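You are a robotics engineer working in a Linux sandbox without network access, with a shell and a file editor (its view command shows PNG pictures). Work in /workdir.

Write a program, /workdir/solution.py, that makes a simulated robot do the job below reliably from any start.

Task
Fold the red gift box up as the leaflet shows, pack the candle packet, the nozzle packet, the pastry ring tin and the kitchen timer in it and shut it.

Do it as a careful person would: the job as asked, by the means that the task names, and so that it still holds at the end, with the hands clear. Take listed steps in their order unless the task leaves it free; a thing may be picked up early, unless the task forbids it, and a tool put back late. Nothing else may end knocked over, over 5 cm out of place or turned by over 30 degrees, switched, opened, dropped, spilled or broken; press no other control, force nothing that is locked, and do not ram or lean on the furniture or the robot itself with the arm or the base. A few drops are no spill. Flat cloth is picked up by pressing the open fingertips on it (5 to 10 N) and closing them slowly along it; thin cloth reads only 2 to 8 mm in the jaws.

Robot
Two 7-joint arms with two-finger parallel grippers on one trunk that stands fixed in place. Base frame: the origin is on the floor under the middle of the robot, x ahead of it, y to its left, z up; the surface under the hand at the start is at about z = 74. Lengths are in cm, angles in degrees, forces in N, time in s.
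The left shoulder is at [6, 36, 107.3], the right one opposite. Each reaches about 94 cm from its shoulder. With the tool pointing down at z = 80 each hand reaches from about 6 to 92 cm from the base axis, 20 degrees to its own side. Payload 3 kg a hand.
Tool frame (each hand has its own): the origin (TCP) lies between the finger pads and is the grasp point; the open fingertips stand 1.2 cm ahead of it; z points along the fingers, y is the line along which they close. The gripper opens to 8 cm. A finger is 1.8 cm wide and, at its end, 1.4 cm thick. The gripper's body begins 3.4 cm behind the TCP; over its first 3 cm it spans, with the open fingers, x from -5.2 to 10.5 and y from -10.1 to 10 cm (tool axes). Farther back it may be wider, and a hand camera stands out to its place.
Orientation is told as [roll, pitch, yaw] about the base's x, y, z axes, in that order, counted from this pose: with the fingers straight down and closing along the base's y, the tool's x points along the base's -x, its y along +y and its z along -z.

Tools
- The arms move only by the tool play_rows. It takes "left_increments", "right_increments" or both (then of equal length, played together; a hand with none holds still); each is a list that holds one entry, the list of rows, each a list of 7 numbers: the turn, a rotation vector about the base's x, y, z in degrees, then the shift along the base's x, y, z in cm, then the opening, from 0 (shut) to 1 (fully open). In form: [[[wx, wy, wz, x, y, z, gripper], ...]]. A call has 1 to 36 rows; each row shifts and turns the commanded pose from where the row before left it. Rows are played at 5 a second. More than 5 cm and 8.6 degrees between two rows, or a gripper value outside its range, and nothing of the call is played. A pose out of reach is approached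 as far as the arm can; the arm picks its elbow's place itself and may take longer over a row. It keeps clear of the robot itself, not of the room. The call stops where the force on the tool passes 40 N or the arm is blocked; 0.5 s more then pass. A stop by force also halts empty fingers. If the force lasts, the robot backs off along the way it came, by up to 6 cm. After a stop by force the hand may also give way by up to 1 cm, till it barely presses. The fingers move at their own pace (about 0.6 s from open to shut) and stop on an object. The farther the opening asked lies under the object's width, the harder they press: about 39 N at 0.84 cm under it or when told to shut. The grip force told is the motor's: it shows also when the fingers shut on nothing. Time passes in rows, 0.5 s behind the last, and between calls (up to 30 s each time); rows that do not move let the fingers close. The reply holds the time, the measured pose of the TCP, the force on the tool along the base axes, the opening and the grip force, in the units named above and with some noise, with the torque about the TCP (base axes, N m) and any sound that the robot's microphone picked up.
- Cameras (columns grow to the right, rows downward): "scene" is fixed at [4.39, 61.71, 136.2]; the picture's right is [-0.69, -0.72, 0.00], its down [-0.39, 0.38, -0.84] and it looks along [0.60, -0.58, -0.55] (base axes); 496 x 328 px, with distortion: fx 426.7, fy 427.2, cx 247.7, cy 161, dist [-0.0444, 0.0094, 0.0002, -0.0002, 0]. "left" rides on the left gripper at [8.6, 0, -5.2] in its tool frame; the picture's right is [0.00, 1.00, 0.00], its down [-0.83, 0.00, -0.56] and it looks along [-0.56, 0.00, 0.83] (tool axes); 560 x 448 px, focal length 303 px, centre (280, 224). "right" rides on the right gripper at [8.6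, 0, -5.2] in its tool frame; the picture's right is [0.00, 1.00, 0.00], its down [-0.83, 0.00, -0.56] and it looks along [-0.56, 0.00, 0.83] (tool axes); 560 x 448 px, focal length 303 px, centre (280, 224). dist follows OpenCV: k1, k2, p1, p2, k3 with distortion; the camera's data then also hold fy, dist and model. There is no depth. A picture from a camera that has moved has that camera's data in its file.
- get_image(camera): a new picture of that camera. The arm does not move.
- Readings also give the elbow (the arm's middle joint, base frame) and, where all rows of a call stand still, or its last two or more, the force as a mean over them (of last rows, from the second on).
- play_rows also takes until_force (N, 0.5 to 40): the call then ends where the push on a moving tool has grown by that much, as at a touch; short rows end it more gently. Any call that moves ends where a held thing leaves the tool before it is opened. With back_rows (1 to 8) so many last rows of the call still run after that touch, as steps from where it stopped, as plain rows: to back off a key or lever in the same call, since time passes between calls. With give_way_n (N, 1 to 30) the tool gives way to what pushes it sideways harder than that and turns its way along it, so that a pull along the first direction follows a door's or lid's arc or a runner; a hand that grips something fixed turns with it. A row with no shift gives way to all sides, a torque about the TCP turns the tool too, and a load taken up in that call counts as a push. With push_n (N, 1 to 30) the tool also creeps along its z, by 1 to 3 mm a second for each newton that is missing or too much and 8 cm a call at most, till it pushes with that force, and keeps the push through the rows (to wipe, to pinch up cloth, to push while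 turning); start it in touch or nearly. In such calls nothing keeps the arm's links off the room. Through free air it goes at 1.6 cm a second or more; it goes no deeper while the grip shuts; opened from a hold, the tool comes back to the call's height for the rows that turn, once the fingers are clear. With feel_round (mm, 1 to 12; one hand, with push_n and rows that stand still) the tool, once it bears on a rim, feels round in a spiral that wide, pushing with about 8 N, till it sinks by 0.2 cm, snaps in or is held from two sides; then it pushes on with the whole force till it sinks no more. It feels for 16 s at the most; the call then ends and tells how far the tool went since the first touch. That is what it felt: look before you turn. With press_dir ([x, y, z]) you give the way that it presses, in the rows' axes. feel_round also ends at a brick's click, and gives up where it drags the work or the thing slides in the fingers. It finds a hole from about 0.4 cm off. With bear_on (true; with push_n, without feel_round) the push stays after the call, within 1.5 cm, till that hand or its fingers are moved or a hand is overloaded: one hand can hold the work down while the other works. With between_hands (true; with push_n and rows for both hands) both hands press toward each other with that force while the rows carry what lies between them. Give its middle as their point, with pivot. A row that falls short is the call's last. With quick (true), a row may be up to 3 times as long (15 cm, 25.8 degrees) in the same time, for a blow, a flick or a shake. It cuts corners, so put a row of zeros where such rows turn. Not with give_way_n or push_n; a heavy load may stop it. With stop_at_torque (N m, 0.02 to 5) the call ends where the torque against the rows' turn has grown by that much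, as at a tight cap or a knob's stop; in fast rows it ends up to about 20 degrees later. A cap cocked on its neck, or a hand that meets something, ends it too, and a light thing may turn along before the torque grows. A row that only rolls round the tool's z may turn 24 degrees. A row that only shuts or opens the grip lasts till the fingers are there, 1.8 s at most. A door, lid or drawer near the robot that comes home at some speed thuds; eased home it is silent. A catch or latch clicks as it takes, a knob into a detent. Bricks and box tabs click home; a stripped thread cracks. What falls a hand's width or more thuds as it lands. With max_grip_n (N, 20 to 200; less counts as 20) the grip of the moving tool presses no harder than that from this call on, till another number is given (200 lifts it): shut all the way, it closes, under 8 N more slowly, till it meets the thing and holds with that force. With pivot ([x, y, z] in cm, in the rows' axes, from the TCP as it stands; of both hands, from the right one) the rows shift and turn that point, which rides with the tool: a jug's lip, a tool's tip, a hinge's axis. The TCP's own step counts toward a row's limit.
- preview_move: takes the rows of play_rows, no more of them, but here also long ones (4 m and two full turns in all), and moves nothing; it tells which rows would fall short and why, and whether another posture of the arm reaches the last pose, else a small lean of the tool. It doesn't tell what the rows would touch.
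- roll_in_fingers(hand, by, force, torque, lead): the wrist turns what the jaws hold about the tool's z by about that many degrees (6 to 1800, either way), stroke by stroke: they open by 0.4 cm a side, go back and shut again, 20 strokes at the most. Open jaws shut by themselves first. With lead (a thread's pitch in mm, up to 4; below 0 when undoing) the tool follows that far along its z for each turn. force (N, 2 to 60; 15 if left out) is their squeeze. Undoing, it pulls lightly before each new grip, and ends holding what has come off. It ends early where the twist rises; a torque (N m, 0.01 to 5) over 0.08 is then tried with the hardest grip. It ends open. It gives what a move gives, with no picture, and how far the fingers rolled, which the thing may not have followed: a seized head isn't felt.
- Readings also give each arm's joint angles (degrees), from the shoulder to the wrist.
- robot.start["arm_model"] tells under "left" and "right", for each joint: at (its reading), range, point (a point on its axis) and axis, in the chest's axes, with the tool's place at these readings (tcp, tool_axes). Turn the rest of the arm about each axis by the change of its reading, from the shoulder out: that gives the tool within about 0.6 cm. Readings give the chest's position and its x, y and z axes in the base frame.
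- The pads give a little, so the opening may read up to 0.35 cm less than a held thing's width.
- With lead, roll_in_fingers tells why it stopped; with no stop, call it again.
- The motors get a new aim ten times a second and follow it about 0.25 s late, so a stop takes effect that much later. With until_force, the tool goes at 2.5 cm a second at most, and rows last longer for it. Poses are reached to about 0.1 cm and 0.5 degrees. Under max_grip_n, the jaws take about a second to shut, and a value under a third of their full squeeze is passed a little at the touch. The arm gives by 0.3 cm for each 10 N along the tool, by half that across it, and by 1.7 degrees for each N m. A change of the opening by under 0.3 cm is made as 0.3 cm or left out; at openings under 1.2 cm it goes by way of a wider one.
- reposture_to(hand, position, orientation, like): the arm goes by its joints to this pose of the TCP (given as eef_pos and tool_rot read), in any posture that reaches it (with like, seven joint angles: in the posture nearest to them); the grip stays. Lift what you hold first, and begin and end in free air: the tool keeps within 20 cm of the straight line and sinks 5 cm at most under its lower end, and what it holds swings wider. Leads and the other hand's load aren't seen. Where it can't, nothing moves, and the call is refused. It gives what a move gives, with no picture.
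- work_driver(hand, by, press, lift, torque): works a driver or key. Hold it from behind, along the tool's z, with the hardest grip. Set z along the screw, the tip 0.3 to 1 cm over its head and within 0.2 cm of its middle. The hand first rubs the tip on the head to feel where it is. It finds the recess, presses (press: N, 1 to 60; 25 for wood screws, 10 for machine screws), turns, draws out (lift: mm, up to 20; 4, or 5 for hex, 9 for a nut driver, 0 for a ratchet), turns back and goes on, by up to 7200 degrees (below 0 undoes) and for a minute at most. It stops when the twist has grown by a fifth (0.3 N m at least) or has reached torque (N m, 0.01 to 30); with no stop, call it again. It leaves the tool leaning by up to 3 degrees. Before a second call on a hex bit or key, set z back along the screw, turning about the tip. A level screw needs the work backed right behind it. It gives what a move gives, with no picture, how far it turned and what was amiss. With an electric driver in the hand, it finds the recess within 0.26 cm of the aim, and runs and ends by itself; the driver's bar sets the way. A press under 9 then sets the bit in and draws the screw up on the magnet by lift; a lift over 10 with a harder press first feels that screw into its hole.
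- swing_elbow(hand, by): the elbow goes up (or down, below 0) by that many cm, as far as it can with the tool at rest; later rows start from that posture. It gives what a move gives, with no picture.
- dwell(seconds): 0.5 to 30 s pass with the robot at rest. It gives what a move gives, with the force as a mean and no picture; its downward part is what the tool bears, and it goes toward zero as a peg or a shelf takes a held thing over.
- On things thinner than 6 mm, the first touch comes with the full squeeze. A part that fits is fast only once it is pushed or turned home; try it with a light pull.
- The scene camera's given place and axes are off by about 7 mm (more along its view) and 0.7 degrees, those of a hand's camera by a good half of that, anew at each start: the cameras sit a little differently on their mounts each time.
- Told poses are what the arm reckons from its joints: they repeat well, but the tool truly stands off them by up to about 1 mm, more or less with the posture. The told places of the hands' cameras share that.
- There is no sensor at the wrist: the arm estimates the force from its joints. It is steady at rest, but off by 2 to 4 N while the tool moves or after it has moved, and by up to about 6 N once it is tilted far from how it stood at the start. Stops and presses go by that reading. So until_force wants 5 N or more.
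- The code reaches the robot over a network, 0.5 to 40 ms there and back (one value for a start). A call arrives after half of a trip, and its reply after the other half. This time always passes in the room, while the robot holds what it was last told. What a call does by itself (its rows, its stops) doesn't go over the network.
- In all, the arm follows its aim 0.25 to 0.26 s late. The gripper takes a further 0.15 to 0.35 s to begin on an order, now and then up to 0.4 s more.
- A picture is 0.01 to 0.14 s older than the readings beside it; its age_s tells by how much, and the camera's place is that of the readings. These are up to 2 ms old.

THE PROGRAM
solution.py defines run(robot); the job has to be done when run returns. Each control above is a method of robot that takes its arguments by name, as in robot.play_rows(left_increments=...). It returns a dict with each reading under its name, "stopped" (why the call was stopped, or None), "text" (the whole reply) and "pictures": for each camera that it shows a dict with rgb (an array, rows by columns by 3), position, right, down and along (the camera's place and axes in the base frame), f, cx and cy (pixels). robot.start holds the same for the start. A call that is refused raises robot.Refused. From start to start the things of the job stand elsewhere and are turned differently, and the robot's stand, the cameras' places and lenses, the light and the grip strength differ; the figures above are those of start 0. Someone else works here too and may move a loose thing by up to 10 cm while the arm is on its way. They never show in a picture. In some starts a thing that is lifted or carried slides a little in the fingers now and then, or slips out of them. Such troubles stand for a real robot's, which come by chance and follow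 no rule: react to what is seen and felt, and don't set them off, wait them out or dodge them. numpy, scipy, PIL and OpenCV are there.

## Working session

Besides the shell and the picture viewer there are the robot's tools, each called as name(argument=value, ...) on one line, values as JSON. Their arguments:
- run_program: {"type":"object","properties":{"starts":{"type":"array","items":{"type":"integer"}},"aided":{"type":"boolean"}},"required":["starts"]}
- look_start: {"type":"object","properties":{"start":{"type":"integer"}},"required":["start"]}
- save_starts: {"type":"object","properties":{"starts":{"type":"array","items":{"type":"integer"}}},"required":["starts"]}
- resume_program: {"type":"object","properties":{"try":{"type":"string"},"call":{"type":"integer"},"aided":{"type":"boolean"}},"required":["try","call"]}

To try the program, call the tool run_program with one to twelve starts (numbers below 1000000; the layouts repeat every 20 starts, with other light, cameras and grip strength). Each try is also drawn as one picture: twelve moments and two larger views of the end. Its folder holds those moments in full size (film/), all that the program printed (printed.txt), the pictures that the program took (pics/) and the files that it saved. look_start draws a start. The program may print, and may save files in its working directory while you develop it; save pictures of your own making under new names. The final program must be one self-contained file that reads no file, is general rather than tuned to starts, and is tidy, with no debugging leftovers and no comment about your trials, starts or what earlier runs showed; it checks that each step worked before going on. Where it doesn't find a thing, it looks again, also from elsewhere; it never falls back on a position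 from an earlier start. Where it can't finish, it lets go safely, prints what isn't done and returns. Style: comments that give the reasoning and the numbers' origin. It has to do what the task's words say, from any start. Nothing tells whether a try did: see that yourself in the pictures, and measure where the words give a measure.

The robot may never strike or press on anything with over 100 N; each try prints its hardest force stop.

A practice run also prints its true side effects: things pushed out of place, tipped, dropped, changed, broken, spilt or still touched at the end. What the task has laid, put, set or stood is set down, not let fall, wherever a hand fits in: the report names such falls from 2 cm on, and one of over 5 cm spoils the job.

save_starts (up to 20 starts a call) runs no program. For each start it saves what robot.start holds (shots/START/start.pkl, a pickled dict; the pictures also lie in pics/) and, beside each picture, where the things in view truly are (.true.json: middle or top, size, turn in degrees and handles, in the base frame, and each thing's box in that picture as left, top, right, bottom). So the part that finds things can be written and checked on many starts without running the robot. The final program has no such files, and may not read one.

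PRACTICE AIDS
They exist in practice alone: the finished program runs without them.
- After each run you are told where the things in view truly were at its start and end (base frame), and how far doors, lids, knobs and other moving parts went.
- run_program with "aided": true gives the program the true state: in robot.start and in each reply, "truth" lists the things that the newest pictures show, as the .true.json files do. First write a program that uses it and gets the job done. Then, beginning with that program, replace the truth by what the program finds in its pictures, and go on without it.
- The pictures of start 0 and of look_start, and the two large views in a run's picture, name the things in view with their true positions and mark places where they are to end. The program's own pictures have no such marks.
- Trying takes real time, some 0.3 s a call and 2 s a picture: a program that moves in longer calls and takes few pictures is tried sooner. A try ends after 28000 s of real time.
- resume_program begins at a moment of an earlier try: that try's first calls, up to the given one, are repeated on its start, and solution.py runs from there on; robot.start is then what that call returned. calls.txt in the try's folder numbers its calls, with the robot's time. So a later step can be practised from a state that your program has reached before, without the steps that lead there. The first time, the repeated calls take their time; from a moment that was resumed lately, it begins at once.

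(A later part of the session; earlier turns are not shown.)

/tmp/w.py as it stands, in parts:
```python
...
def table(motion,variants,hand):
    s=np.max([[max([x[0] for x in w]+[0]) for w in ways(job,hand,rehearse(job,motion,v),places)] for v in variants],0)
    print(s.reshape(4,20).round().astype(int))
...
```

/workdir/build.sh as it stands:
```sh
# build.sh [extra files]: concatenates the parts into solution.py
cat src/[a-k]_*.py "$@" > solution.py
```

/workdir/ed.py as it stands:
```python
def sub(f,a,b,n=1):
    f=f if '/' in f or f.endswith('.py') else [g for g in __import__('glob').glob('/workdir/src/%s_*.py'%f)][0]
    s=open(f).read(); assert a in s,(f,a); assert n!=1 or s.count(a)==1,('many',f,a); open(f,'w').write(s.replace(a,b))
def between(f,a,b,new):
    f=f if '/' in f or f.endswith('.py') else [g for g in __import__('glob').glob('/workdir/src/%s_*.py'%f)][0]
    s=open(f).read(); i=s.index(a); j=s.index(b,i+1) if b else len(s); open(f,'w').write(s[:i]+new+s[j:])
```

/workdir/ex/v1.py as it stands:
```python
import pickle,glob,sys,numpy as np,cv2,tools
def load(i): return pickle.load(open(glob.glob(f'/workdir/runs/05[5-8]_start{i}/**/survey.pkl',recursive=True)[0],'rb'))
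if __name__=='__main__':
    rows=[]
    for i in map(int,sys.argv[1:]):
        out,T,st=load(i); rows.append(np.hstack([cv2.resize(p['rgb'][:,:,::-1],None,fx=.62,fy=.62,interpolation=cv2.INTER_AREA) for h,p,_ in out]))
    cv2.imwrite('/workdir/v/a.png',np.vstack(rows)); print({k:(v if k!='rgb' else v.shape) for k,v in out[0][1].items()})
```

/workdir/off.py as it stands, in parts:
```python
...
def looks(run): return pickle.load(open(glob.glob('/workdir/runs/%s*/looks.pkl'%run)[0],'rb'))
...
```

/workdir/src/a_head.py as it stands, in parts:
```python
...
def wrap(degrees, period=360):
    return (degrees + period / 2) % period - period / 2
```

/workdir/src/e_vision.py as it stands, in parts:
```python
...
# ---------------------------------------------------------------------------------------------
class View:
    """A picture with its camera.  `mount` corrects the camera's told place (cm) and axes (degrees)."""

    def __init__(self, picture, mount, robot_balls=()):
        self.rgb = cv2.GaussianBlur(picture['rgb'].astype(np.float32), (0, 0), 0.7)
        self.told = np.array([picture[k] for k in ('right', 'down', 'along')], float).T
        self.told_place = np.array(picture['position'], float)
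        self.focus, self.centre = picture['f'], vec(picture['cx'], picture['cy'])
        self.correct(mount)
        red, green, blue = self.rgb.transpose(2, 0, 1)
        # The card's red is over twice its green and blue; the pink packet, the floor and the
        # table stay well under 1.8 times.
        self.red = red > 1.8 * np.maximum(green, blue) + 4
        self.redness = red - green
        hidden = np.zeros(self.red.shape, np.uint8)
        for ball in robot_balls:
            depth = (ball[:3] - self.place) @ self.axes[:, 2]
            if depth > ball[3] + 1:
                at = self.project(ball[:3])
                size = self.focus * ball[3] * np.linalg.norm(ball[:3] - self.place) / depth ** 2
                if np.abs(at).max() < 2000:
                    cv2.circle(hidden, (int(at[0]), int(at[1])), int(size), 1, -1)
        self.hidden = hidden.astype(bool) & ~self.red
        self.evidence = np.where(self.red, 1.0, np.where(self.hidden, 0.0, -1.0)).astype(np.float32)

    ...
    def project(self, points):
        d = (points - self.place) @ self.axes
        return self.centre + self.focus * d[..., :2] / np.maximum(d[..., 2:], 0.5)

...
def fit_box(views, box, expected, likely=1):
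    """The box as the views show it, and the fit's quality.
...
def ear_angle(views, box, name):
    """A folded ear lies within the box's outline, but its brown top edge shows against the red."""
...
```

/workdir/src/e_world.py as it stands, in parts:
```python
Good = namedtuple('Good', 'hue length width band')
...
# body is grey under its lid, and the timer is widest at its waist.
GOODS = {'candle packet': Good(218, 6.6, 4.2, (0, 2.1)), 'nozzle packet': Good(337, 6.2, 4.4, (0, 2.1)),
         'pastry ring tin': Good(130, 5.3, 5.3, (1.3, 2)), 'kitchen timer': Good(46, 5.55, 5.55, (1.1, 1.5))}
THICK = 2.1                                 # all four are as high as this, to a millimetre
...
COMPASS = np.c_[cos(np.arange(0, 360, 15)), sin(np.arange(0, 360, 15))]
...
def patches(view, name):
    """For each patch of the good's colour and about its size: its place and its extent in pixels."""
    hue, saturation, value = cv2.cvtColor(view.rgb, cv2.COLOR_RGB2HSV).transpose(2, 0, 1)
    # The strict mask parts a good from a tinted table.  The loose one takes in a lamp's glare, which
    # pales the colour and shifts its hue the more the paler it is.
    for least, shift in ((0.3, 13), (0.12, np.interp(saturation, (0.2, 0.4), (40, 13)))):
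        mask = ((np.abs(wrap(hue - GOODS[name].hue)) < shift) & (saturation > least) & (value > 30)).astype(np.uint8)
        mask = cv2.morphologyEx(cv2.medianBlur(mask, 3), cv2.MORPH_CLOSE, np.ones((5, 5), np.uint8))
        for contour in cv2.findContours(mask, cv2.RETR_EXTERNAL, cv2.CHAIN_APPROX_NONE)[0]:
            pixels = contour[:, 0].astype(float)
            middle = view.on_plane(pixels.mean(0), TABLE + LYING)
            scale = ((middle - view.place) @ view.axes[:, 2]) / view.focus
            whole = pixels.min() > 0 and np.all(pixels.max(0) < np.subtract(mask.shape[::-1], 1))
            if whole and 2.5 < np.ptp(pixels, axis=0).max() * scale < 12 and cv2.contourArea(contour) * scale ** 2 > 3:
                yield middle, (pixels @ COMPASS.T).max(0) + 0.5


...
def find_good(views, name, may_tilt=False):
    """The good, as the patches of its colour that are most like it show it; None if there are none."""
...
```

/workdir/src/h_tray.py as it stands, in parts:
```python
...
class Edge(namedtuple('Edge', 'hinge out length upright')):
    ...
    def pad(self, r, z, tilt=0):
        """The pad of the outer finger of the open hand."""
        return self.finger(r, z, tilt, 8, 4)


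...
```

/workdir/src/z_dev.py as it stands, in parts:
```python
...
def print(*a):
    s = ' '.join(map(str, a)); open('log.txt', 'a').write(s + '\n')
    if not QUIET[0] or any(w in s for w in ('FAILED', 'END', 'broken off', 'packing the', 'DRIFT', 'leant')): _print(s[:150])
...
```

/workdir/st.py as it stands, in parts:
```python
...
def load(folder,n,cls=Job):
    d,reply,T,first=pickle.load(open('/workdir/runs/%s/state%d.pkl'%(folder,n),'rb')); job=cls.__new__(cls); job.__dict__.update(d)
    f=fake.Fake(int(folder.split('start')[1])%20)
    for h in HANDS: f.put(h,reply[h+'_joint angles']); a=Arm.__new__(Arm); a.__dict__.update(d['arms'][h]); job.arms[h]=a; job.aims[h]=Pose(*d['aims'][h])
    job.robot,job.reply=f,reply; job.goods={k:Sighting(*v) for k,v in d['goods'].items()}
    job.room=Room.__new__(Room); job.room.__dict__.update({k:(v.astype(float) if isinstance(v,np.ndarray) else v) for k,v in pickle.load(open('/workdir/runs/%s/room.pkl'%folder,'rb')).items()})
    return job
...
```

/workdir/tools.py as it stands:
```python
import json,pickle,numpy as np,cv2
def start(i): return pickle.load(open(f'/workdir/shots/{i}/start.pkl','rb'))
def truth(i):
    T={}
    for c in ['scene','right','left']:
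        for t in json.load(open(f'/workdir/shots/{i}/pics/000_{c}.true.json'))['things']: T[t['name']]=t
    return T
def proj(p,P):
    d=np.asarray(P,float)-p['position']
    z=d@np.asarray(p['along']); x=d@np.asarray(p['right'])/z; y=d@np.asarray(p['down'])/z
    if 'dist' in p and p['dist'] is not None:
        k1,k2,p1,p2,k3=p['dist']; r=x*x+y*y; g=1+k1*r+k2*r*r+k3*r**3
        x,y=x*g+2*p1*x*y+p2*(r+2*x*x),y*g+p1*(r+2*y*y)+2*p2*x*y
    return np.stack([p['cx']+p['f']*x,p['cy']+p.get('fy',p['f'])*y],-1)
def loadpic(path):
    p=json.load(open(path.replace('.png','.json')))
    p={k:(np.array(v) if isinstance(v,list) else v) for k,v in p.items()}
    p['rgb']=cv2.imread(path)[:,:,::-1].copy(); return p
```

```bash
cd /workdir && cat v_goods.py | cut -c1-200; sed -n '169,176p' runs/080_start66/log.txt | cut -c1-200; grep -n "" runs/080_start66/calls.txt | sed -n '692,712p' | cut -c1-170; for s in 68 72 77; do echo == $s; grep -B6 -A6 "jaws read" runs/080_start$s/log.txt | cut -c1-150; done
```

```text
exec(open('/workdir/st.py').read())
from multiprocessing import Pool
def views(e): return [View(dict(a[0],rgb=cv2.imdecode(a[0]['rgb'],1)),a[1],a[2]) for a in e['views']]
def one(f):
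    out=[]
    try: L=pickle.load(open(f,'rb'))
    except Exception: return out
    for e in L:
        if not e['truth'] or e['truth']['n']<e['n']-2: continue
        two=len(e['views'])==2; s=find_good(views(e),e['name'],two)
        out.append((f[5:16],e['n'],e['name'][:6],two,None if s is None else s.miss,None if s is None else s.p-e['truth']['centre'],None if s is None else np.degrees(np.arccos(min(1,abs(s.R[2,2]))))))
    return out
if __name__=='__main__':
    R=sum(Pool(4).map(one,sorted(glob.glob('runs/07[458]_*/goods.pkl'))),[])
    np.set_printoptions(precision=2)
    for two in (True,False):
        r=[x for x in R if x[3]==two]; ok=[x for x in r if x[4] is not None]
        print('two' if two else 'one',len(r),'none',len(r)-len(ok),'miss pct',np.percentile([x[4] for x in ok],(50,90,98,100)),'xy',np.percentile([np.hypot(*x[5][:2]) for x in ok],(50,90,98,100)))
        for x in r:
            if x[4] is None or x[4]>(.15 if two else .3) or np.hypot(*x[5][:2])>.4 or abs(x[5][2])>.45 or x[6]>1: print('  ',x[0],x[1],x[2],x[4] and round(x[4],2),x[5],x[6] and round(x[6]))
packing the pastry ring tin: the pastry ring tin has come down on something
  #678 inspect q0.92 err [-0.09  0.01 -0.64] to=89.5/85.5 in=89.5/93.7
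  #691 locate pastry miss 0.35 err [-0.26 -0.09  1.2 ] yaw -0 tilt 0/0 at [ 5.78 22.87  2.6 ]
#691 t1172 carry  score 4.0 [ 54.  -17.2  -0.6] name=pastry ring tin camera=-1 (5.3, np.True_)
packing the pastry ring tin: the pastry ring tin has come down on something
  #712 inspect q0.95 err [-0.07  0.07  0.36] to=89.5/85.6 in=89.5/93.5
  #726 locate pastry miss 0.20 err [-1.27  0.93  2.67] yaw 0 tilt 129/0 at [ 1.62 12.49  3.67]
#726 t1223 carry  score 4.0 [ 51.9 -26.8  18.4] name=pastry ring tin camera=-1 (5.3, np.False_)
692:692 1174.8 s reposture_to
693:693 1176.0 s play_rows
694:694 1178.5 s play_rows
695:695 1178.6 s get_image
696:696 1179.8 s play_rows
697:697 1183.9 s play_rows
698:698 1186.2 s play_rows
699:699 1187.2 s dwell
700:700 1190.7 s play_rows
701:701 1192.3 s play_rows
702:702 1193.4 s play_rows
703:703 1195.1 s play_rows
704:704 1195.9 s play_rows
705:705 1197.6 s play_rows
706:706 1200.1 s reposture_to
707:707 1202.0 s reposture_to
708:708 1204.0 s reposture_to
709:709 1206.0 s reposture_to
710:710 1207.2 s play_rows
711:711 1207.2 s get_image
712:712 1207.3 s get_image
== 68
#506 t957 carry  score 4.0 [ 44.7 -22.6  -0.7] name=pastry ring tin camera=-1 (5.3, np.True_)
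   #515 stopped in row 13 (left hand): the held thing left the tool; the commanded pose is now the measured one
packing the pastry ring tin: stopped in row 13 (left hand): the held thing left the tool; the commanded pose is now the measured one
  #527 inspect q0.95 err [-0.06 -0.07  0.36] li=2.1/-1.0 fl=48.4/52.2
  #542 locate pastry miss 0.03 err [-0.    0.07  0.4 ] yaw 0 tilt 0/0 at [-1.62 15.72  1.4 ]
#542 t1010 carry  score 4.0 [ 44.7 -22.6  -0.6] name=pastry ring tin camera=-1 (5.3, np.True_)
packing the pastry ring tin: the left jaws read 0.0 cm
  #560 inspect q0.94 err [-0.08 -0.02  0.37] li=2.1/-1.0 fl=48.2/52.2
  #574 locate candle miss 0.04 err [-0.07  0.02  0.  ] yaw -0 tilt 0/0 at [-4.32 39.59  1.4 ]
#574 t1057 carry  score 4.0 [ 44.7 -22.5  -0.6] name=candle packet camera=-1 (4.2, np.True_)
  #595 locate candle miss 0.09 err [-0.03  0.09  0.1 ] yaw 1 tilt 0/0 at [-3.03 -1.42  1.4 ]
  #595 pack q0.94 err [-0.03  0.04  0.55] li=2.1/-1.0 fl=48.2/52.2
#595 t1094 push_back  score 4.0 [ 44.8 -22.5  -0.4] name=candle packet end=-5.15 camera=-1 
== 72
  #613 locate pastry miss 0.02 err [0.23 0.02 0.  ] yaw -0 tilt 0/0 at [16.74 31.88  1.4 ]
#613 t1114 carry  score 4.0 [ 49.2 -21.4  -0.8] name=pastry ring tin camera=-1 (5.3, np.True_)
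  #634 locate pastry miss 0.04 err [0.02 0.14 0.1 ] yaw -0 tilt 0/0 at [-3.76  1.71  1.4 ]
  #634 pack q0.75 err [-0.04  0.11 -0.58] to=89.5/84.4 in=89.5/94.8
  #642 locate nozzle miss 0.08 err [ 0.09 -0.14  0.  ] yaw -1 tilt 0/0 at [ 4.06 35.9   1.4 ]
#642 t1160 carry  score 4.0 [ 49.1 -21.4  -0.6] name=nozzle packet camera=-1 (4.4, np.True_)
packing the nozzle packet: the left jaws read 0.0 cm
  #658 inspect q0.92 err [-0.02 -0.07 -0.77] to=89.5/84.4 in=89.5/94.8
  #670 locate nozzle miss 0.06 err [ 0.11 -0.17  0.  ] yaw -1 tilt 0/0 at [ 7.04 28.69  1.4 ]
#670 t1196 carry  score 4.0 [ 49.1 -21.6  -0.8] name=nozzle packet camera=-1 (4.4, np.True_)
  #690 locate nozzle miss 0.08 err [ 0.17 -0.01  0.1 ] yaw 0 tilt 0/0 at [3.26 2.4  1.4 ]
  #690 pack q0.91 err [ 0.2   0.04 -0.64] to=89.5/84.4 in=89.5/94.8
  #705 inspect q0.92 err [-0.01 -0.08 -0.75] to=89.5/84.4 in=89.5/94.8
== 77
  #535 inspect q0.92 err [ 0.08 -0.12  0.58] ba=12.9/12.3 li=-0.3/-0.5 NW=92.6/92.2 FW=91.4/91.9
#535 t955 roll_tray  score 4.0 [ 49.1 -22.4   0.6] lean=20 camera=-1 hand=right 
  #564 inspect q0.92 err [ 0.02 -0.04  0.46] to=89.5/86.4 in=89.5/92.7 ba=34.9/36.3 li=0.8/-1.0
== #564 pack the goods
  #574 locate pastry miss 0.03 err [ 0.05 -0.05  0.  ] yaw 0 tilt 0/0 at [ 1.8  21.58  1.4 ]
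#574 t1028 carry  score 4.0 [ 49.3 -22.5   0.5] name=pastry ring tin camera=-1 (5.3, np.True_)
packing the pastry ring tin: the left jaws read 0.0 cm
  #593 inspect q0.95 err [0.07 0.03 0.25] to=89.5/86.4 in=89.5/92.7
  #606 locate nozzle miss 0.04 err [ 0.1  -0.09  0.  ] yaw 0 tilt 0/0 at [15.22 21.42  1.4 ]
#606 t1071 carry  score 4.0 [ 49.4 -22.5   0.3] name=nozzle packet camera=-1 (4.4, np.True_)
  #627 locate nozzle miss 0.05 err [0.14 0.01 0.1 ] yaw 1 tilt 0/0 at [-3.14 -1.41  1.4 ]
  #627 pack q0.92 err [ 0.17 -0.03  0.31] to=89.5/86.4 in=89.5/92.7
#627 t1108 push_back  score 4.0 [ 49.5 -22.5   0.3] name=nozzle packet end=-5.05 camera=-1 
```

```bash
cd /workdir && cat > /tmp/a.py <<'E'
exec(open('/workdir/st.py').read())
def views(e): return [View(dict(a[0],rgb=cv2.imdecode(a[0]['rgb'],1)),a[1],a[2]) for a in e['views']]
L=pickle.load(open('runs/080_start66/goods.pkl','rb'))
tiles=[]
for e in L:
    if not e['name'].startswith('pastry') or len(e['views'])<2: continue
    if e['n'] not in (491,508,623,691,726,794): continue
    col=[]
    for v in views(e):
        c=v.project(np.array(e['truth']['centre'])).astype(int)
        im=np.pad(v.rgb,((60,60),(60,60),(0,0)))[c[1]:c[1]+120,c[0]:c[0]+120]
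        h,s,val=cv2.cvtColor(np.ascontiguousarray(im),cv2.COLOR_RGB2HSV).transpose(2,0,1)
        print(e['n'],'hue',np.percentile(h[45:75,45:75],(10,50,90)).round(),'sat',np.percentile(s[45:75,45:75],(10,50,90)).round(2),'val',np.percentile(val[45:75,45:75],(10,50,90)).round())
        col.append(cv2.resize(im,None,fx=1.8,fy=1.8))
    tiles.append(np.vstack(col))
cv2.imwrite('v/tin66.png',np.hstack(tiles)[...,::-1])
E
python /tmp/a.py
```

```text
491 hue [  0.   0. 115.] sat [0.  0.  0.4] val [ 0.  0. 98.]
491 hue [  0.   0. 118.] sat [0.  0.  0.4] val [  0.   0. 105.]
508 hue [ 33.  53. 107.] sat [0.2 0.2 0.3] val [117. 163. 202.]
508 hue [ 34.  52. 103.] sat [0.2 0.2 0.3] val [143. 195. 233.]
623 hue [ 34.  52. 105.] sat [0.2 0.2 0.3] val [130. 178. 217.]
623 hue [ 34.  50. 103.] sat [0.2 0.2 0.3] val [137. 188. 224.]
691 hue [ 33.  52. 108.] sat [0.2 0.2 0.3] val [125. 185. 221.]
691 hue [ 34.  58. 112.] sat [0.2 0.2 0.4] val [120. 168. 213.]
726 hue [ 31.  50. 109.] sat [0.2 0.2 0.4] val [110. 162. 206.]
726 hue [ 30.  54. 115.] sat [0.2 0.2 0.4] val [107. 160. 211.]
794 hue [ 33.  53. 114.] sat [0.2 0.2 0.4] val [126. 185. 228.]
794 hue [ 33.  56. 113.] sat [0.2 0.2 0.4] val [120. 173. 219.]Traceback (most recent call last):
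  File "/tmp/a.py", line 16, in <module>
    cv2.imwrite('v/tin66.png',np.hstack(tiles)[...,::-1])
                              ~~~~~~~~~^^^^^^^
    return _nx.concatenate(arrs, 1, dtype=dtype, casting=casting)
           ~~~~~~~~~~~~~~~^^^^^^^^^^^^^^^^^^^^^^^^^^^^^^^^^^^^^^^
ValueError: all the input array dimensions except for the concatenation axis must match exactly, but along dimension 0, the array at index 0 has size 402 and the array at index 1 has size 432
```

View /workdir/v/tin66.png

```text
The path /workdir/v/tin66.png does not exist. Please provide a valid path.
```

```bash
cd /workdir && sed -i 's/(491,508,623,691,726,794)/(508,623,691,726,794)/' /tmp/a.py && python /tmp/a.py >/dev/null
```

```text
[ WARN:0@0.447] global loadsave.cpp:1063 imwrite_ Unsupported depth image for selected encoder is fallbacked to CV_8U.
```

View /workdir/v/tin66.png

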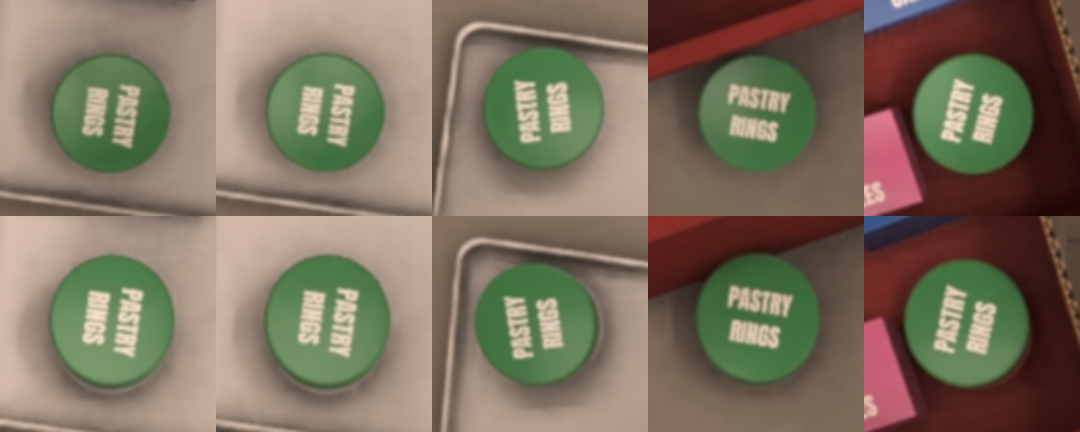

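```bash
cd /workdir && cat > /tmp/b.py <<'E'
exec(open('/workdir/st.py').read())
def views(e): return [View(dict(a[0],rgb=cv2.imdecode(a[0]['rgb'],1)),a[1],a[2]) for a in e['views']]
def hsv(c): return cv2.cvtColor(np.float32(c).reshape(-1,1,3),cv2.COLOR_RGB2HSV).reshape(-1,3)
for f in sorted(glob.glob('runs/0[78]*_*/goods.pkl')):
    try: L=pickle.load(open(f,'rb'))
    except Exception: continue
    if len(L)<12: continue
    out={};grey=[]
    for e in L:
        if not e['truth'] or e['truth']['n']<e['n']-2 or len(e['views'])<2 or e['name'] in out: continue
        v=views(e)[0]; c=np.array(e['truth']['centre'])+(0,0,1)
        px=v.project(c+np.c_[COMPASS*1.9,np.zeros(24)]).astype(int)
        if px.min()<0 or px[:,0].max()>559 or px[:,1].max()>447: continue
        col=v.rgb[px[:,1],px[:,0]]; H=hsv(col); k=np.argsort(H[:,1])[12:]
        out[e['name']]=np.median(col[k],0)
        a=v.rgb[::4,::4].reshape(-1,3); A=hsv(a); a=a[(A[:,1]<.45)&(A[:,2]>50)]
        grey.append(np.median(a/a[:,1:2],0))
    g=np.median(grey,0)
    print(f[5:16],'grey %.2f %.2f'%(g[0],g[2]),'sd %.2f'%np.std(grey,0).max(),' | '.join('%3.0f %.2f>%3.0f %.2f'%(*hsv(out[n])[0,:2],*hsv(out[n]/g)[0,:2]) if n in out else ' '*17 for n in GOODS))
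E
python /tmp/b.py
```

```text
074_start11 grey 1.07 0.89 sd 0.00 218 0.58>220 0.65 | 339 0.44>322 0.40 | 129 0.47>142 0.51 |  35 0.15>225 0.02
074_start14 grey 1.10 0.88 sd 0.00 218 0.55>220 0.64 | 342 0.49>325 0.44 | 127 0.44>143 0.49 |  39 0.32> 51 0.14
074_start17 grey 1.07 0.91 sd 0.00 218 0.61>220 0.67 | 339 0.42>323 0.38 | 132 0.47>142 0.51 |  40 0.25> 48 0.12
074_start2/ grey 1.11 0.88 sd 0.00 219 0.50>221 0.60 | 344 0.50>326 0.44 | 125 0.42>143 0.47 |  36 0.21>103 0.02
075_start21 grey 1.08 0.89 sd 0.00 219 0.52>221 0.60 | 342 0.42>324 0.38 | 129 0.46>142 0.50 |  42 0.37> 49 0.24
075_start24 grey 1.05 0.92 sd 0.00 220 0.59>221 0.64 | 336 0.46>323 0.43 | 133 0.50>142 0.53 |  41 0.23> 46 0.12
075_start25 grey 1.09 0.88 sd 0.00 223 0.36>223 0.49 | 342 0.44>322 0.39 | 128 0.46>142 0.50 |  41 0.30> 51 0.13
075_start26 grey 1.04 0.91 sd 0.00 218 0.54>220 0.60 | 337 0.41>323 0.39 | 133 0.47>143 0.49 |  46 0.33> 50 0.23
075_start28 grey 1.00 0.94 sd 0.00 217 0.63>219 0.65 | 331 0.40>324 0.39 | 139 0.51>143 0.51 |  48 0.23> 46 0.18
075_start33 grey 1.03 0.88 sd 0.00 216 0.61>219 0.67 | 339 0.41>322 0.39 | 131 0.50>141 0.52 |  50 0.20> 55 0.06
075_start35 grey 1.04 0.91 sd 0.00 220 0.50>222 0.56 | 336 0.46>324 0.44 | 134 0.46>144 0.48 |  52 0.25> 60 0.14
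075_start36 grey 1.07 0.89 sd 0.00 217 0.61>220 0.67 | 340 0.44>323 0.40 | 131 0.49>142 0.53 |  43 0.22> 64 0.07
078_start27 grey 1.12 0.87 sd 0.00 218 0.57>220 0.67 | 343 0.46>320 0.39 | 123 0.39>144 0.46 |  36 0.24> 87 0.03
078_start29 grey 1.07 0.92 sd 0.00 219 0.58>220 0.64 | 339 0.47>327 0.44 | 133 0.49>142 0.53 |  41 0.31> 50 0.20
078_start31 grey 1.06 0.89 sd 0.00 219 0.56>221 0.63 | 340 0.45>324 0.42 | 130 0.47>142 0.50 |  41 0.21> 50 0.06
078_start37 grey 1.06 0.91 sd 0.00 218 0.60>220 0.65 | 337 0.41>322 0.38 | 133 0.49>142 0.52 |  45 0.47> 50 0.39
078_start39 grey 1.04 0.90 sd 0.00 219 0.50>222 0.57 |                   | 132 0.46>143 0.48 |                  
078_start43 grey 1.07 0.91 sd 0.00 219 0.56>221 0.62 | 339 0.46>325 0.43 | 130 0.48>140 0.51 |  41 0.20> 56 0.06
078_start52 grey 1.06 0.90 sd 0.00 219 0.50>221 0.58 | 339 0.45>324 0.42 | 131 0.49>142 0.52 |  42 0.30> 48 0.18
079_start29 grey 1.07 0.92 sd 0.00 221 0.51>222 0.58 | 338 0.47>325 0.43 | 133 0.49>142 0.52 |  41 0.39> 48 0.29
079_start38 grey 1.05 0.91 sd 0.00 218 0.60>220 0.65 | 337 0.43>324 0.40 | 132 0.48>141 0.51 |  43 0.35> 46 0.25
079_start39 grey 1.04 0.90 sd 0.00 219 0.51>221 0.57 | 339 0.41>324 0.39 | 132 0.46>143 0.48 |  45 0.16> 47 0.03
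079_start40 grey 1.11 0.88 sd 0.00 222 0.44>222 0.56 | 343 0.49>324 0.43 | 126 0.42>143 0.48 |  36 0.23> 78 0.03
079_start42 grey 1.06 0.90 sd 0.00 219 0.54>221 0.61 | 342 0.41>325 0.37 | 131 0.41>144 0.45 |  43 0.20> 58 0.05
079_start51 grey 1.06 0.89 sd 0.00                   |                   | 130 0.47>142 0.50 |                  
079_start53 grey 1.07 0.93 sd 0.00 219 0.59>219 0.64 | 337 0.44>324 0.40 | 132 0.47>141 0.51 |  35 0.16> 63 0.03
079_start54 grey 1.00 0.94 sd 0.00 218 0.58>220 0.61 | 332 0.43>325 0.43 | 138 0.47>144 0.47 |  60 0.07> 82 0.01
079_start56 grey 1.09 0.89 sd 0.00 219 0.52>220 0.61 | 341 0.48>324 0.44 | 128 0.43>143 0.47 |  33 0.17>229 0.01
079_start57 grey 1.00 0.93 sd 0.00 218 0.60>221 0.62 | 332 0.38>324 0.39 | 136 0.50>141 0.50 |  49 0.34> 46 0.30
080_start61 grey 1.05 0.90 sd 0.00 219 0.46>221 0.54 | 339 0.44>324 0.41 | 131 0.45>143 0.48 |  42 0.24> 46 0.11
080_start63 grey 1.06 0.92 sd 0.01 219 0.56>221 0.62 | 338 0.44>325 0.41 | 131 0.48>140 0.51 |  39 0.20> 47 0.07
080_start64 grey 1.09 0.89 sd 0.00 219 0.55>220 0.63 | 341 0.48>325 0.44 | 129 0.47>142 0.51 |  40 0.34> 49 0.20
080_start65 grey 1.08 0.91 sd 0.00 218 0.57>220 0.63 | 340 0.44>324 0.40 | 130 0.46>142 0.50 |  34 0.18> 58 0.02
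080_start66 grey 1.18 0.84 sd 0.00 222 0.37>221 0.55 | 347 0.50>322 0.41 | 117 0.42>142 0.49 |  35 0.43> 50 0.21
080_start67 grey 1.08 0.89 sd 0.00 219 0.56>220 0.64 | 341 0.44>323 0.40 | 128 0.43>143 0.48 |  37 0.16>185 0.02
080_start68 grey 1.08 0.88 sd 0.00 217 0.58>219 0.65 | 341 0.46>323 0.42 | 129 0.48>142 0.52 |  43 0.37> 51 0.23
080_start70 grey 1.04 0.92 sd 0.00 219 0.59>221 0.64 | 336 0.46>324 0.43 | 134 0.46>143 0.48 |  39 0.16> 42 0.04
080_start71 grey 1.08 0.87 sd 0.00 218 0.57>221 0.65 | 344 0.45>324 0.40 | 127 0.47>142 0.51 |  41 0.34> 48 0.18
080_start72 grey 1.09 0.89 sd 0.00 221 0.49>222 0.58 | 339 0.46>322 0.41 | 130 0.45>143 0.50 |  41 0.42> 48 0.30
080_start75 grey 1.08 0.88 sd 0.00 219 0.50>221 0.59 | 341 0.47>323 0.43 | 128 0.43>144 0.47 |  40 0.27> 51 0.09
080_start77 grey 1.06 0.91 sd 0.00 219 0.59>221 0.64 | 337 0.45>323 0.42 | 132 0.46>143 0.49 |  42 0.19> 60 0.05
```

```bash
cd /workdir && cp src/e_vision.py /tmp/e_vision_old.py && cp src/e_world.py /tmp/e_world_old.py && cat st.py | cut -c1-200 && cat > v_goods2.py <<'E'
exec(open('/workdir/st.py').read())
from multiprocessing import Pool
def views(e): return [View(dict(a[0],rgb=cv2.imdecode(a[0]['rgb'],1)),a[1],a[2]) for a in e['views']]
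def one(f):
    out=[]
    try: L=pickle.load(open(f,'rb'))
    except Exception: return out
    for e in L:
        if not e['truth'] or e['truth']['n']<e['n']-2: continue
        two=len(e['views'])==2; s=find_good(views(e),e['name'],two)
        out.append((f[5:16],e['n'],e['name'][:6],two,None if s is None else s.miss,None if s is None else s.p-e['truth']['centre'],None if s is None else np.degrees(np.arccos(min(1,abs(s.R[2,2]))))))
    return out
if __name__=='__main__':
    R=sum(Pool(2).map(one,sorted(glob.glob('runs/07[89]_*/goods.pkl')+glob.glob('runs/08*/goods.pkl'))),[])
    np.set_printoptions(precision=2,suppress=True)
    for two in (True,False):
        r=[x for x in R if x[3]==two]; ok=[x for x in r if x[4] is not None]
        print('two' if two else 'one',len(r),'none',len(r)-len(ok),'miss pct',np.percentile([x[4] for x in ok],(50,90,98,100)),'xy',np.percentile([np.hypot(*x[5][:2]) for x in ok],(50,90,98,100)),'z',np.percentile([abs(x[5][2]) for x in ok],(50,90,98,100)))
        if len(sys.argv)>1:
          for x in r:
            if x[4] is None or x[4]>(.2 if two else .35) or np.hypot(*x[5][:2])>.5 or abs(x[5][2])>.45 or x[6]>1: print('  ',x[0],x[1],x[2],x[4] and round(x[4],2),x[5],x[6] and round(x[6]))
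E
time python v_goods2.py
cat > /tmp/x.py <<'E'
from ed import *
sub('src/e_vision.py',"""        self.rgb = cv2.GaussianBlur(picture['rgb'].astype(np.float32), (0, 0), 0.7)
""","""        self.rgb = white_balanced(cv2.GaussianBlur(picture['rgb'].astype(np.float32), (0, 0), 0.7))
""")
sub('src/e_vision.py',"""class View:
""","""def white_balanced(rgb):
    \"\"\"The table and the tray are grey, so the pale pixels show the cast of the light and the camera.\"\"\"
    pixels = rgb[::4, ::4].reshape(-1, 3)
    pale = pixels[(pixels.min(1) > 0.55 * pixels.max(1)) & (pixels.max(1) > 40)]
    return rgb / np.median(pale / pale[:, 1:2], 0) if len(pale) > 100 else rgb


class View:
""")
sub('src/e_vision.py',"""        # The card's red is over twice its green and blue; the pink packet, the floor and the
        # table stay well under 1.8 times.
        self.red = red > 1.8 * np.maximum(green, blue) + 4
""","""        # The card's red is about twice its green and blue; the pink packet, the floor and the
        # table stay well under 1.7 times.
        self.red = red > 1.7 * np.maximum(green, blue) + 4
""")
sub('src/e_world.py',"Good(218,","Good(221,"); sub('src/e_world.py',"Good(337,","Good(324,"); sub('src/e_world.py',"Good(130,","Good(142,"); sub('src/e_world.py',"Good(46,","Good(49,")
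sub('src/e_world.py',"""    # The strict mask parts a good from a tinted table.  The loose one takes in a lamp's glare, which
    # pales the colour and shifts its hue the more the paler it is.
    for least, shift in ((0.3, 13), (0.12, np.interp(saturation, (0.2, 0.4), (40, 13)))):
        mask = ((np.abs(wrap(hue - GOODS[name].hue)) < shift) & (saturation > least) & (value > 30)).astype(np.uint8)
""","""    # The strict mask gives the sharper outline; the loose one takes in a lamp's glare, which pales a good.
    for least in (0.25, 0.12):
        mask = ((np.abs(wrap(hue - GOODS[name].hue)) < 15) & (saturation > least) & (value > 30)).astype(np.uint8)
""")
E
PYTHONPATH=. python /tmp/x.py && time python v_goods2.py v
```

```text
"""job from a saved state, on the kinematic stand-in"""
import sys,glob,pickle,time,fake
exec(''.join(open(f).read() for f in sorted(glob.glob('/workdir/src/[a-k]_*.py'))))
np.set_printoptions(precision=1,suppress=True,linewidth=200)
def load(folder,n,cls=Job):
    d,reply,T,first=pickle.load(open('/workdir/runs/%s/state%d.pkl'%(folder,n),'rb')); job=cls.__new__(cls); job.__dict__.update(d)
    f=fake.Fake(int(folder.split('start')[1])%20)
    for h in HANDS: f.put(h,reply[h+'_joint angles']); a=Arm.__new__(Arm); a.__dict__.update(d['arms'][h]); job.arms[h]=a; job.aims[h]=Pose(*d['aims'][h])
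    job.robot,job.reply=f,reply; job.goods={k:Sighting(*v) for k,v in d['goods'].items()}
    job.room=Room.__new__(Room); job.room.__dict__.update({k:(v.astype(float) if isinstance(v,np.ndarray) else v) for k,v in pickle.load(open('/workdir/runs/%s/room.pkl'%folder,'rb')).items()})
    return job
def where(job):
    B={h:job.arms[h].balls(job.joints(h))[0] for h in HANDS}
    G=np.linalg.norm(B['left'][:,None,:3]-B['right'][None,:,:3],axis=2)-B['left'][:,3:]-B['right'][:,3]; G[ARM_BALLS:,ARM_BALLS:]=99
    i,j=np.unravel_index(G.argmin(),G.shape); return 'gap %.1f L%d R%d'%(G.min(),i,j),B['left'][i],B['right'][j],job.joints('left')[0].round(),job.joints('right')[0].round()
two 320 none 3 miss pct [0.04 0.09 0.23 0.44] xy [0.12 0.21 0.27 1.57] z [0.   0.1  0.53 3.7 ]
one 146 none 1 miss pct [0.05 0.09 0.17 0.4 ] xy [0.11 0.27 0.47 2.51] z [0.  0.1 0.4 0.4]
two 320 none 2 miss pct [0.04 0.09 0.14 0.33] xy [0.11 0.21 0.26 0.34] z [0.  0.1 0.3 0.4]
   078_start39 704 pastry 0.04 [-0.08  0.17  0.18] 13
   078_start39 725 pastry 0.04 [-0.    0.11  0.17] 11
   078_start39 771 pastry 0.04 [-0.    0.08  0.17] 12
   078_start39 791 pastry 0.03 [0.02 0.07 0.25] 18
   079_start51 546 pastry 0.31 [-0.15  0.31  0.1 ] 0.0
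   079_start54 571 candle 0.05 [-0.   -0.21  0.04] 9
   079_start54 645 pastry 0.33 [-0.24 -0.07  0.1 ] 0.0
   080_start63 679 pastry 0.03 [0.13 0.16 0.14] 9
   080_start66 491 pastry None None None
   080_start66 497 pastry None None None
   080_start71 597 pastry 0.3 [-0.18  0.25  0.1 ] 0
one 146 none 0 miss pct [0.04 0.08 0.09 0.17] xy [0.11 0.27 0.4  2.51] z [0.  0.1 0.4 0.4]
   079_start29 587 nozzle 0.04 [-2.07 -1.43  0.  ] 0
   080_start77 579 pastry 0.03 [-0.86 -0.25  0.  ] 0
real	1m31.815s
user	2m52.062s
sys	0m3.343s

real	1m22.516s
user	2m37.021s
sys	0m2.204s
```

```bash
cd /workdir && cat > v_box.py <<'E'
exec(open('/workdir/st.py').read())
from multiprocessing import Pool
def views(e): return [View(dict(a[0],rgb=cv2.imdecode(a[0]['rgb'],1)),a[1],a[2]) for a in e['views']]
def one(f):
    out=[]
    for e in pickle.load(open(f,'rb')):
        T=e['truth']
        if not T or not (e['expected'] or e['n']%3==0): continue
        new,q=fit_box(views(e),e['box'],e['expected'])
        err=lambda b:(np.hypot(b['x']-T['x'],b['y']-T['y']),abs(b['yaw']-T['yaw']),max([abs(b[k]-T[k]) for k in e['expected'] if k in T and 'ear' not in k and k not in('top','inner')]+[0]))
        out.append((f[5:16],e['n'],bool(e['expected']),(1-e['q'],*err(e['fit'])),(1-q,*err(new))))
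    return out
if __name__=='__main__':
    R=sum(Pool(2).map(one,sorted(glob.glob('runs/080_start6[1-8]/looks.pkl'))+sorted(glob.glob('runs/080_start7[017]/looks.pkl'))),[])
    np.set_printoptions(precision=2,suppress=True)
    for ex in (True,False):
        for k,n in ((3,'old'),(4,'new')):
            A=np.array([r[k] for r in R if r[2]==ex]); print(ex,n,len(A),*np.percentile(A,(50,95,100),axis=0).T)
    for r in R:
        if r[4][1]>r[3][1]+.2 or r[4][3]>r[3][3]+4 or r[4][0]>r[3][0]+.1: print(r[:3],np.array(r[3]),np.array(r[4]))
E
time python v_box.py
cat > /tmp/a.py <<'E'
exec(open('/workdir/st.py').read())
def views(e): return [View(dict(a[0],rgb=cv2.imdecode(a[0]['rgb'],1)),a[1],a[2]) for a in e['views']]
tiles=[]
for f,n in (('079_start51',546),('079_start54',645),('080_start71',597),('080_start63',679)):
  for e in pickle.load(open('runs/%s/goods.pkl'%f,'rb')):
    if e['n']!=n: continue
    col=[]
    for v in views(e):
        c=v.project(np.array(e['truth']['centre'])).astype(int)
        im=np.pad(v.rgb,((60,60),(60,60),(0,0)))[c[1]:c[1]+120,c[0]:c[0]+120]
        col.append(cv2.resize(im,None,fx=1.6,fy=1.6))
    tiles.append(np.vstack(col))
cv2.imwrite('v/tin66.png',np.hstack(tiles)[...,::-1].clip(0,255).astype(np.uint8))
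E
python /tmp/a.py
```

```text
True old 162 [0.03 0.16 0.24] [0.09 0.19 0.22] [0.24 0.59 0.72] [ 0.78  3.55 18.1 ]
True new 162 [0.03 0.12 0.21] [0.09 0.18 0.22] [0.24 0.6  0.72] [ 0.77  3.42 17.75]
False old 120 [0.09 0.38 0.65] [0.13 0.25 0.58] [0.23 0.58 2.03] [0. 0. 0.]
False new 120 [0.07 0.35 0.57] [0.13 0.31 0.67] [0.25 0.63 2.19] [0. 0. 0.]
('080_start64', 342, False) [0.51 0.14 0.29 0.  ] [0.57 0.63 0.4  0.  ]
('080_start64', 372, False) [0.36 0.16 0.5  0.  ] [0.46 0.13 0.38 0.  ]
('080_start65', 378, False) [0.33 0.07 0.16 0.  ] [0.41 0.38 1.26 0.  ]
real	1m0.440s
user	1m40.065s
sys	0m1.010s
```

View /workdir/v/tin66.png

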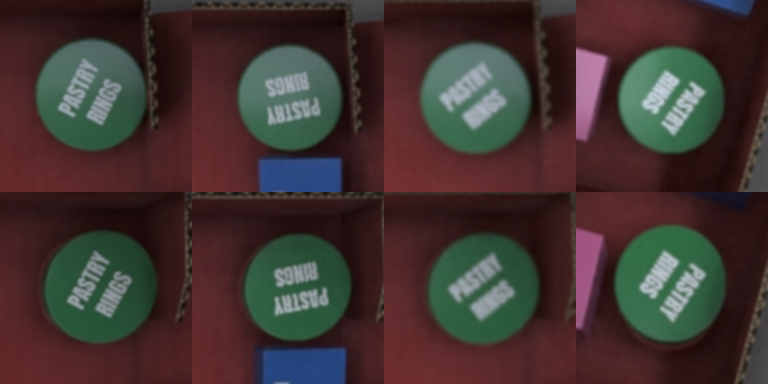

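```bash
cd /workdir && cat > /tmp/x.py <<'E'
from ed import *
sub('src/e_world.py',"""    # The strict mask gives the sharper outline; the loose one takes in a lamp's glare, which pales a good.
    for least in (0.25, 0.12):
        mask = ((np.abs(wrap(hue - GOODS[name].hue)) < 15) & (saturation > least) & (value > 30)).astype(np.uint8)
""","""    # The strict mask gives the sharper outline.  The loose one takes in a lamp's glare, which pales
    # the colour and shifts its hue the more the paler it is.
    for least, shift in ((0.25, 15), (0.12, np.interp(saturation, (0.2, 0.4), (40, 15)))):
        mask = ((np.abs(wrap(hue - GOODS[name].hue)) < shift) & (saturation > least) & (value > 30)).astype(np.uint8)
""")
E
PYTHONPATH=. python /tmp/x.py && python v_goods2.py v; cat v_ears.py | head -30 | cut -c1-180; cat dry.py | cut -c1-160 | head -30
```

```text
two 320 none 2 miss pct [0.04 0.09 0.1  0.11] xy [0.11 0.2  0.24 0.26] z [0.  0.1 0.3 0.4]
   078_start39 704 pastry 0.04 [-0.07  0.17  0.17] 11
   078_start39 791 pastry 0.03 [0.01 0.06 0.23] 16
   079_start54 571 candle 0.05 [-0.   -0.21  0.04] 9
   080_start66 491 pastry None None None
   080_start66 497 pastry None None None
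   080_start67 569 candle 0.05 [-0.12 -0.01  0.01] 10
one 146 none 0 miss pct [0.04 0.08 0.09 0.17] xy [0.1  0.28 0.39 2.51] z [0.  0.1 0.4 0.4]
   079_start29 587 nozzle 0.04 [-2.07 -1.43  0.  ] 0
   080_start77 579 pastry 0.03 [-0.86 -0.25  0.  ] 0
exec(open('/workdir/st.py').read())
def views(e): return [View(dict(a[0],rgb=cv2.imdecode(a[0]['rgb'],1)),a[1],a[2]) for a in e['views']]
for f in sorted(glob.glob('runs/07[458]_*/looks.pkl')):
    try: L=pickle.load(open(f,'rb'))
    except Exception as ex: continue
    for e in L:
        ears=[k for k in e['expected'] if k.endswith('ear')]
        if not ears or not e['truth'] or len(e['views'])<2 or e['expected'].get('front',0)>45: continue
        if min(e['expected'][k] for k in ears)<0 and e['truth'][ears[0].rsplit(' ',2)[0]+' side']<80: continue
        v=views(e); T=e['truth']
        print(f[5:16],e['n'],' '.join('%s fit %.0f edge %.0f true %.0f |'%(k[:1]+k.split()[1][0],e['fit'][k],ear_angle(v,e['fit'],k),T[k]) for k in ears))
"""dry run of the planner and all motions on the kinematic stand-in"""
import sys,glob,pickle,time,fake
exec(''.join(open(f).read() for f in sorted(glob.glob('/workdir/src/[a-k]_*.py'))))
np.set_printoptions(precision=1,suppress=True,linewidth=200)
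rooms=pickle.load(open('/workdir/ex/rooms.pkl','rb'))
class Dry(Job):
    def look(s,expected,likely=1): s.box.update(expected)
    def view(s,hand): return None
    def confirm(s,*a): pass
    goods={}
    clicks=property(lambda s:2,lambda s,v:None)
    def touch(s,hand,pose,force,step=0): s.go(hand,pose); return .6 if abs(pose.p[2]-.6)<.05 and pose.opening==0 else 0
    def pinch(s,*a): pass
    def bear_on(s,*a): pass
    def expect(s,c,t):
        Job.expect(s,c or 'is not felt' in t,t)
_best=best_plan; SV=[]
def best_plan(job,motion,variants,places):
    t=time.time(); p=_best(job,motion,variants,places)
    if motion is watch and p.variant and len(variants)>2: SV.append([i for i,v in enumerate(variants) if v is p.variant][0])
    if len(places)>1 or p.score<3 or motion is slide_box:
        print('  %-12s n=%d score %.1f'%(motion.__name__,len(places),p.score),p.place and vec(*[p.place[k] for k in POSE]),p.variant and {k:(round(float(v)) if 
    return p
def survey(job):
    d,b,G=rooms[I]; job.together(step=4, **{hand: [pose] for hand, pose in overview(job).items()}); job.room=Room.__new__(Room); job.room.__dict__.update(d); jo
    print('== layout',I,vec(*[b[k] for k in POSE]),'edge',job.room.edge)
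STEPS=(('s',survey),)+STEPS[1:6]+(('p',lambda job: make_room(job,visit_berths,options(camera=(-1,1)))),)+STEPS[7:]
RealJob=Job
for I in map(int,sys.argv[1:]):
    f=fake.Fake(I); job=Dry(f); t=time.time()
```

```bash
cd /workdir && cat > v_ears2.py <<'E'
exec(open('/workdir/st.py').read())
def views(e): return [View(dict(a[0],rgb=cv2.imdecode(a[0]['rgb'],1)),a[1],a[2]) for a in e['views']]
E=[]
for f in sorted(glob.glob('runs/080_*/looks.pkl')):
    for e in pickle.load(open(f,'rb')):
        ears=[k for k in e['expected'] if k.endswith('ear')]
        if not ears or not e['truth'] or len(e['views'])<2 or e['expected'].get('front',0)>45: continue
        if e['truth'][ears[0].rsplit(' ',2)[0]+' side']<66: continue
        v=views(e); T=e['truth']
        for k in ears:
            d=ear_angle(v,e['fit'],k)-T[k]; E.append((d,T[k]))
            if abs(d)>9: print(f[5:16],e['n'],k,round(T[k]),round(d))
E=np.array(E); print(len(E),np.percentile(abs(E[:,0]),(50,90,100)),np.percentile(abs(E[E[:,1]>40,0]),(50,90,100)))
E
python v_ears2.py; cat ex/v4.py | cut -c1-200 | head -24; ls runs/080_start66 runs/080_start66/pics | head -40 | tr '\n' ' '
```

```text
120 [0.8 2.3 3.9] [0.8 1.8 2.2]
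import sys,time,pickle; sys.path.insert(0,'/workdir/ex')
from v1 import load
import tools
exec(''.join(open('/workdir/src/%s.py'%f).read() for f in ('a_head','b_box','c_arm','e_vision','e_world')))
np.set_printoptions(precision=2,suppress=True,linewidth=200)
def fingers(p,R,w=8): return np.array([[*(p+R@vec(0,s*(w/2+y),z)),r] for s in(1,-1) for y,z,r in((.6,.4,1.4),(.9,-1,1.6),(1.3,-2.4,2.2))])
ims=[]; rooms={}
for i in (0,1,2,3,4,5,6,7,8,9,11,13,17,18):
    out,T,st=load(i); views={h:[View(p,np.zeros(6),fingers(*m)) for g,p,m in out if g==h] for h in HANDS}
    ov=[views['left'][0],views['right'][0]]; b,m,q=calibrate(views,find_blank(ov)); T=dict(tools.truth(i),**T); t=T['red gift box']
    s=''; G=[]
    for n in GOODS:
        f=find_good(ov[0],n)
        if f: G.append(f.p)
        s+=' | none' if f is None else ' | %s %.0f m%.2f'%(f.p[:2]-T[n]['centre'][:2] if n in T else '?',wrap(f.yaw-T[n]['yaw'],180) if 'packet' in n and n in T else 0,f.miss)
    r=Room(ov,b,G); print(i,vec(*[b[k] for k in POSE])-vec(*t['centre'][:2],wrap(t['yaw']-180)),'q%.2f'%q,'edge',r.edge,'lee %.1f'%r.leeway(b),r.bears(b),s); rooms[i]=(r.__dict__,b,G)
    cells=np.dstack([*np.meshgrid(r.X,r.Y,indexing='ij'),np.full((r.X.size,r.Y.size),TABLE)])
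    im=np.fmax(*[v.sample(v.rgb,v.project(cells)) for v in ov]); im=np.nan_to_num(im)*1.2; im[r.distances[...,0]<=0]=im[r.distances[...,0]<=0]*.5+[0,120,0]; im[int(r.edge-15)]=(255,255,0)
    ims.append(cv2.resize(np.clip(im,0,255).astype(np.uint8)[::-1,::-1,::-1],None,fx=2,fy=2,interpolation=cv2.INTER_NEAREST))
ims+=[ims[0]*0]*2; cv2.imwrite('/workdir/v/a.png',np.vstack([np.hstack(ims[k:k+4]) for k in range(0,16,4)])); pickle.dump(rooms,open('/workdir/ex/rooms.pkl','wb'))
runs/080_start66: calls.txt film film.png goods.pkl log.txt looks.pkl pics printed.txt room.pkl solution.py state0.pkl state111.pkl state140.pkl state163.pkl state188.pkl state19.pkl state213.pkl state248.pkl state287.pkl state312.pkl state342.pkl state372.pkl state402.pkl state457.pkl state48.pkl state483.pkl state70.pkl state818.pkl state869.pkl  runs/080_start66/pics: 000_left.json 000_left.png 000_right.json 000_right.png 000_scene.json 000_scene.png 002_left.json 002_left.png 
```

```bash
cd /workdir && sh build.sh && awk 'length>120{print FILENAME": "FNR": "length}' src/[a-k]_*.py; python -m pyflakes solution.py 2>&1 | head; python - <<'E'
import ast,re,collections
s=open('/workdir/solution.py').read(); t=ast.parse(s)
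names=[]
for n in ast.walk(t):
    if isinstance(n,(ast.FunctionDef,ast.ClassDef)): names.append(n.name)
for n in t.body:
    if isinstance(n,ast.Assign):
        for x in ast.walk(n.targets[0]):
            if isinstance(x,ast.Name): names.append(x.id)
    if isinstance(n,(ast.Import,ast.ImportFrom)): names+= [a.asname or a.name for a in n.names]
print([n for n in set(names) if len(re.findall(r'\b'+n+r'\b',s))<2])
print(len(s.splitlines()), [l for l in s.splitlines() if re.search(r'\b(start \d|trial|run \d|earlier run|debug|layout)',l,re.I)])
E
```

```text
src/f_robot.py: 168: 121
src/j_pack.py: 249: 122
python3.13: No module named pyflakes
['run']
2018 ["                trial = {**box, key: box[key] + way * scale * {'x': 4, 'y': 4, 'yaw': 12}.get(key, 24)}", '                score = merit(trial)', '                    box, best, improved = trial, score, True']
```

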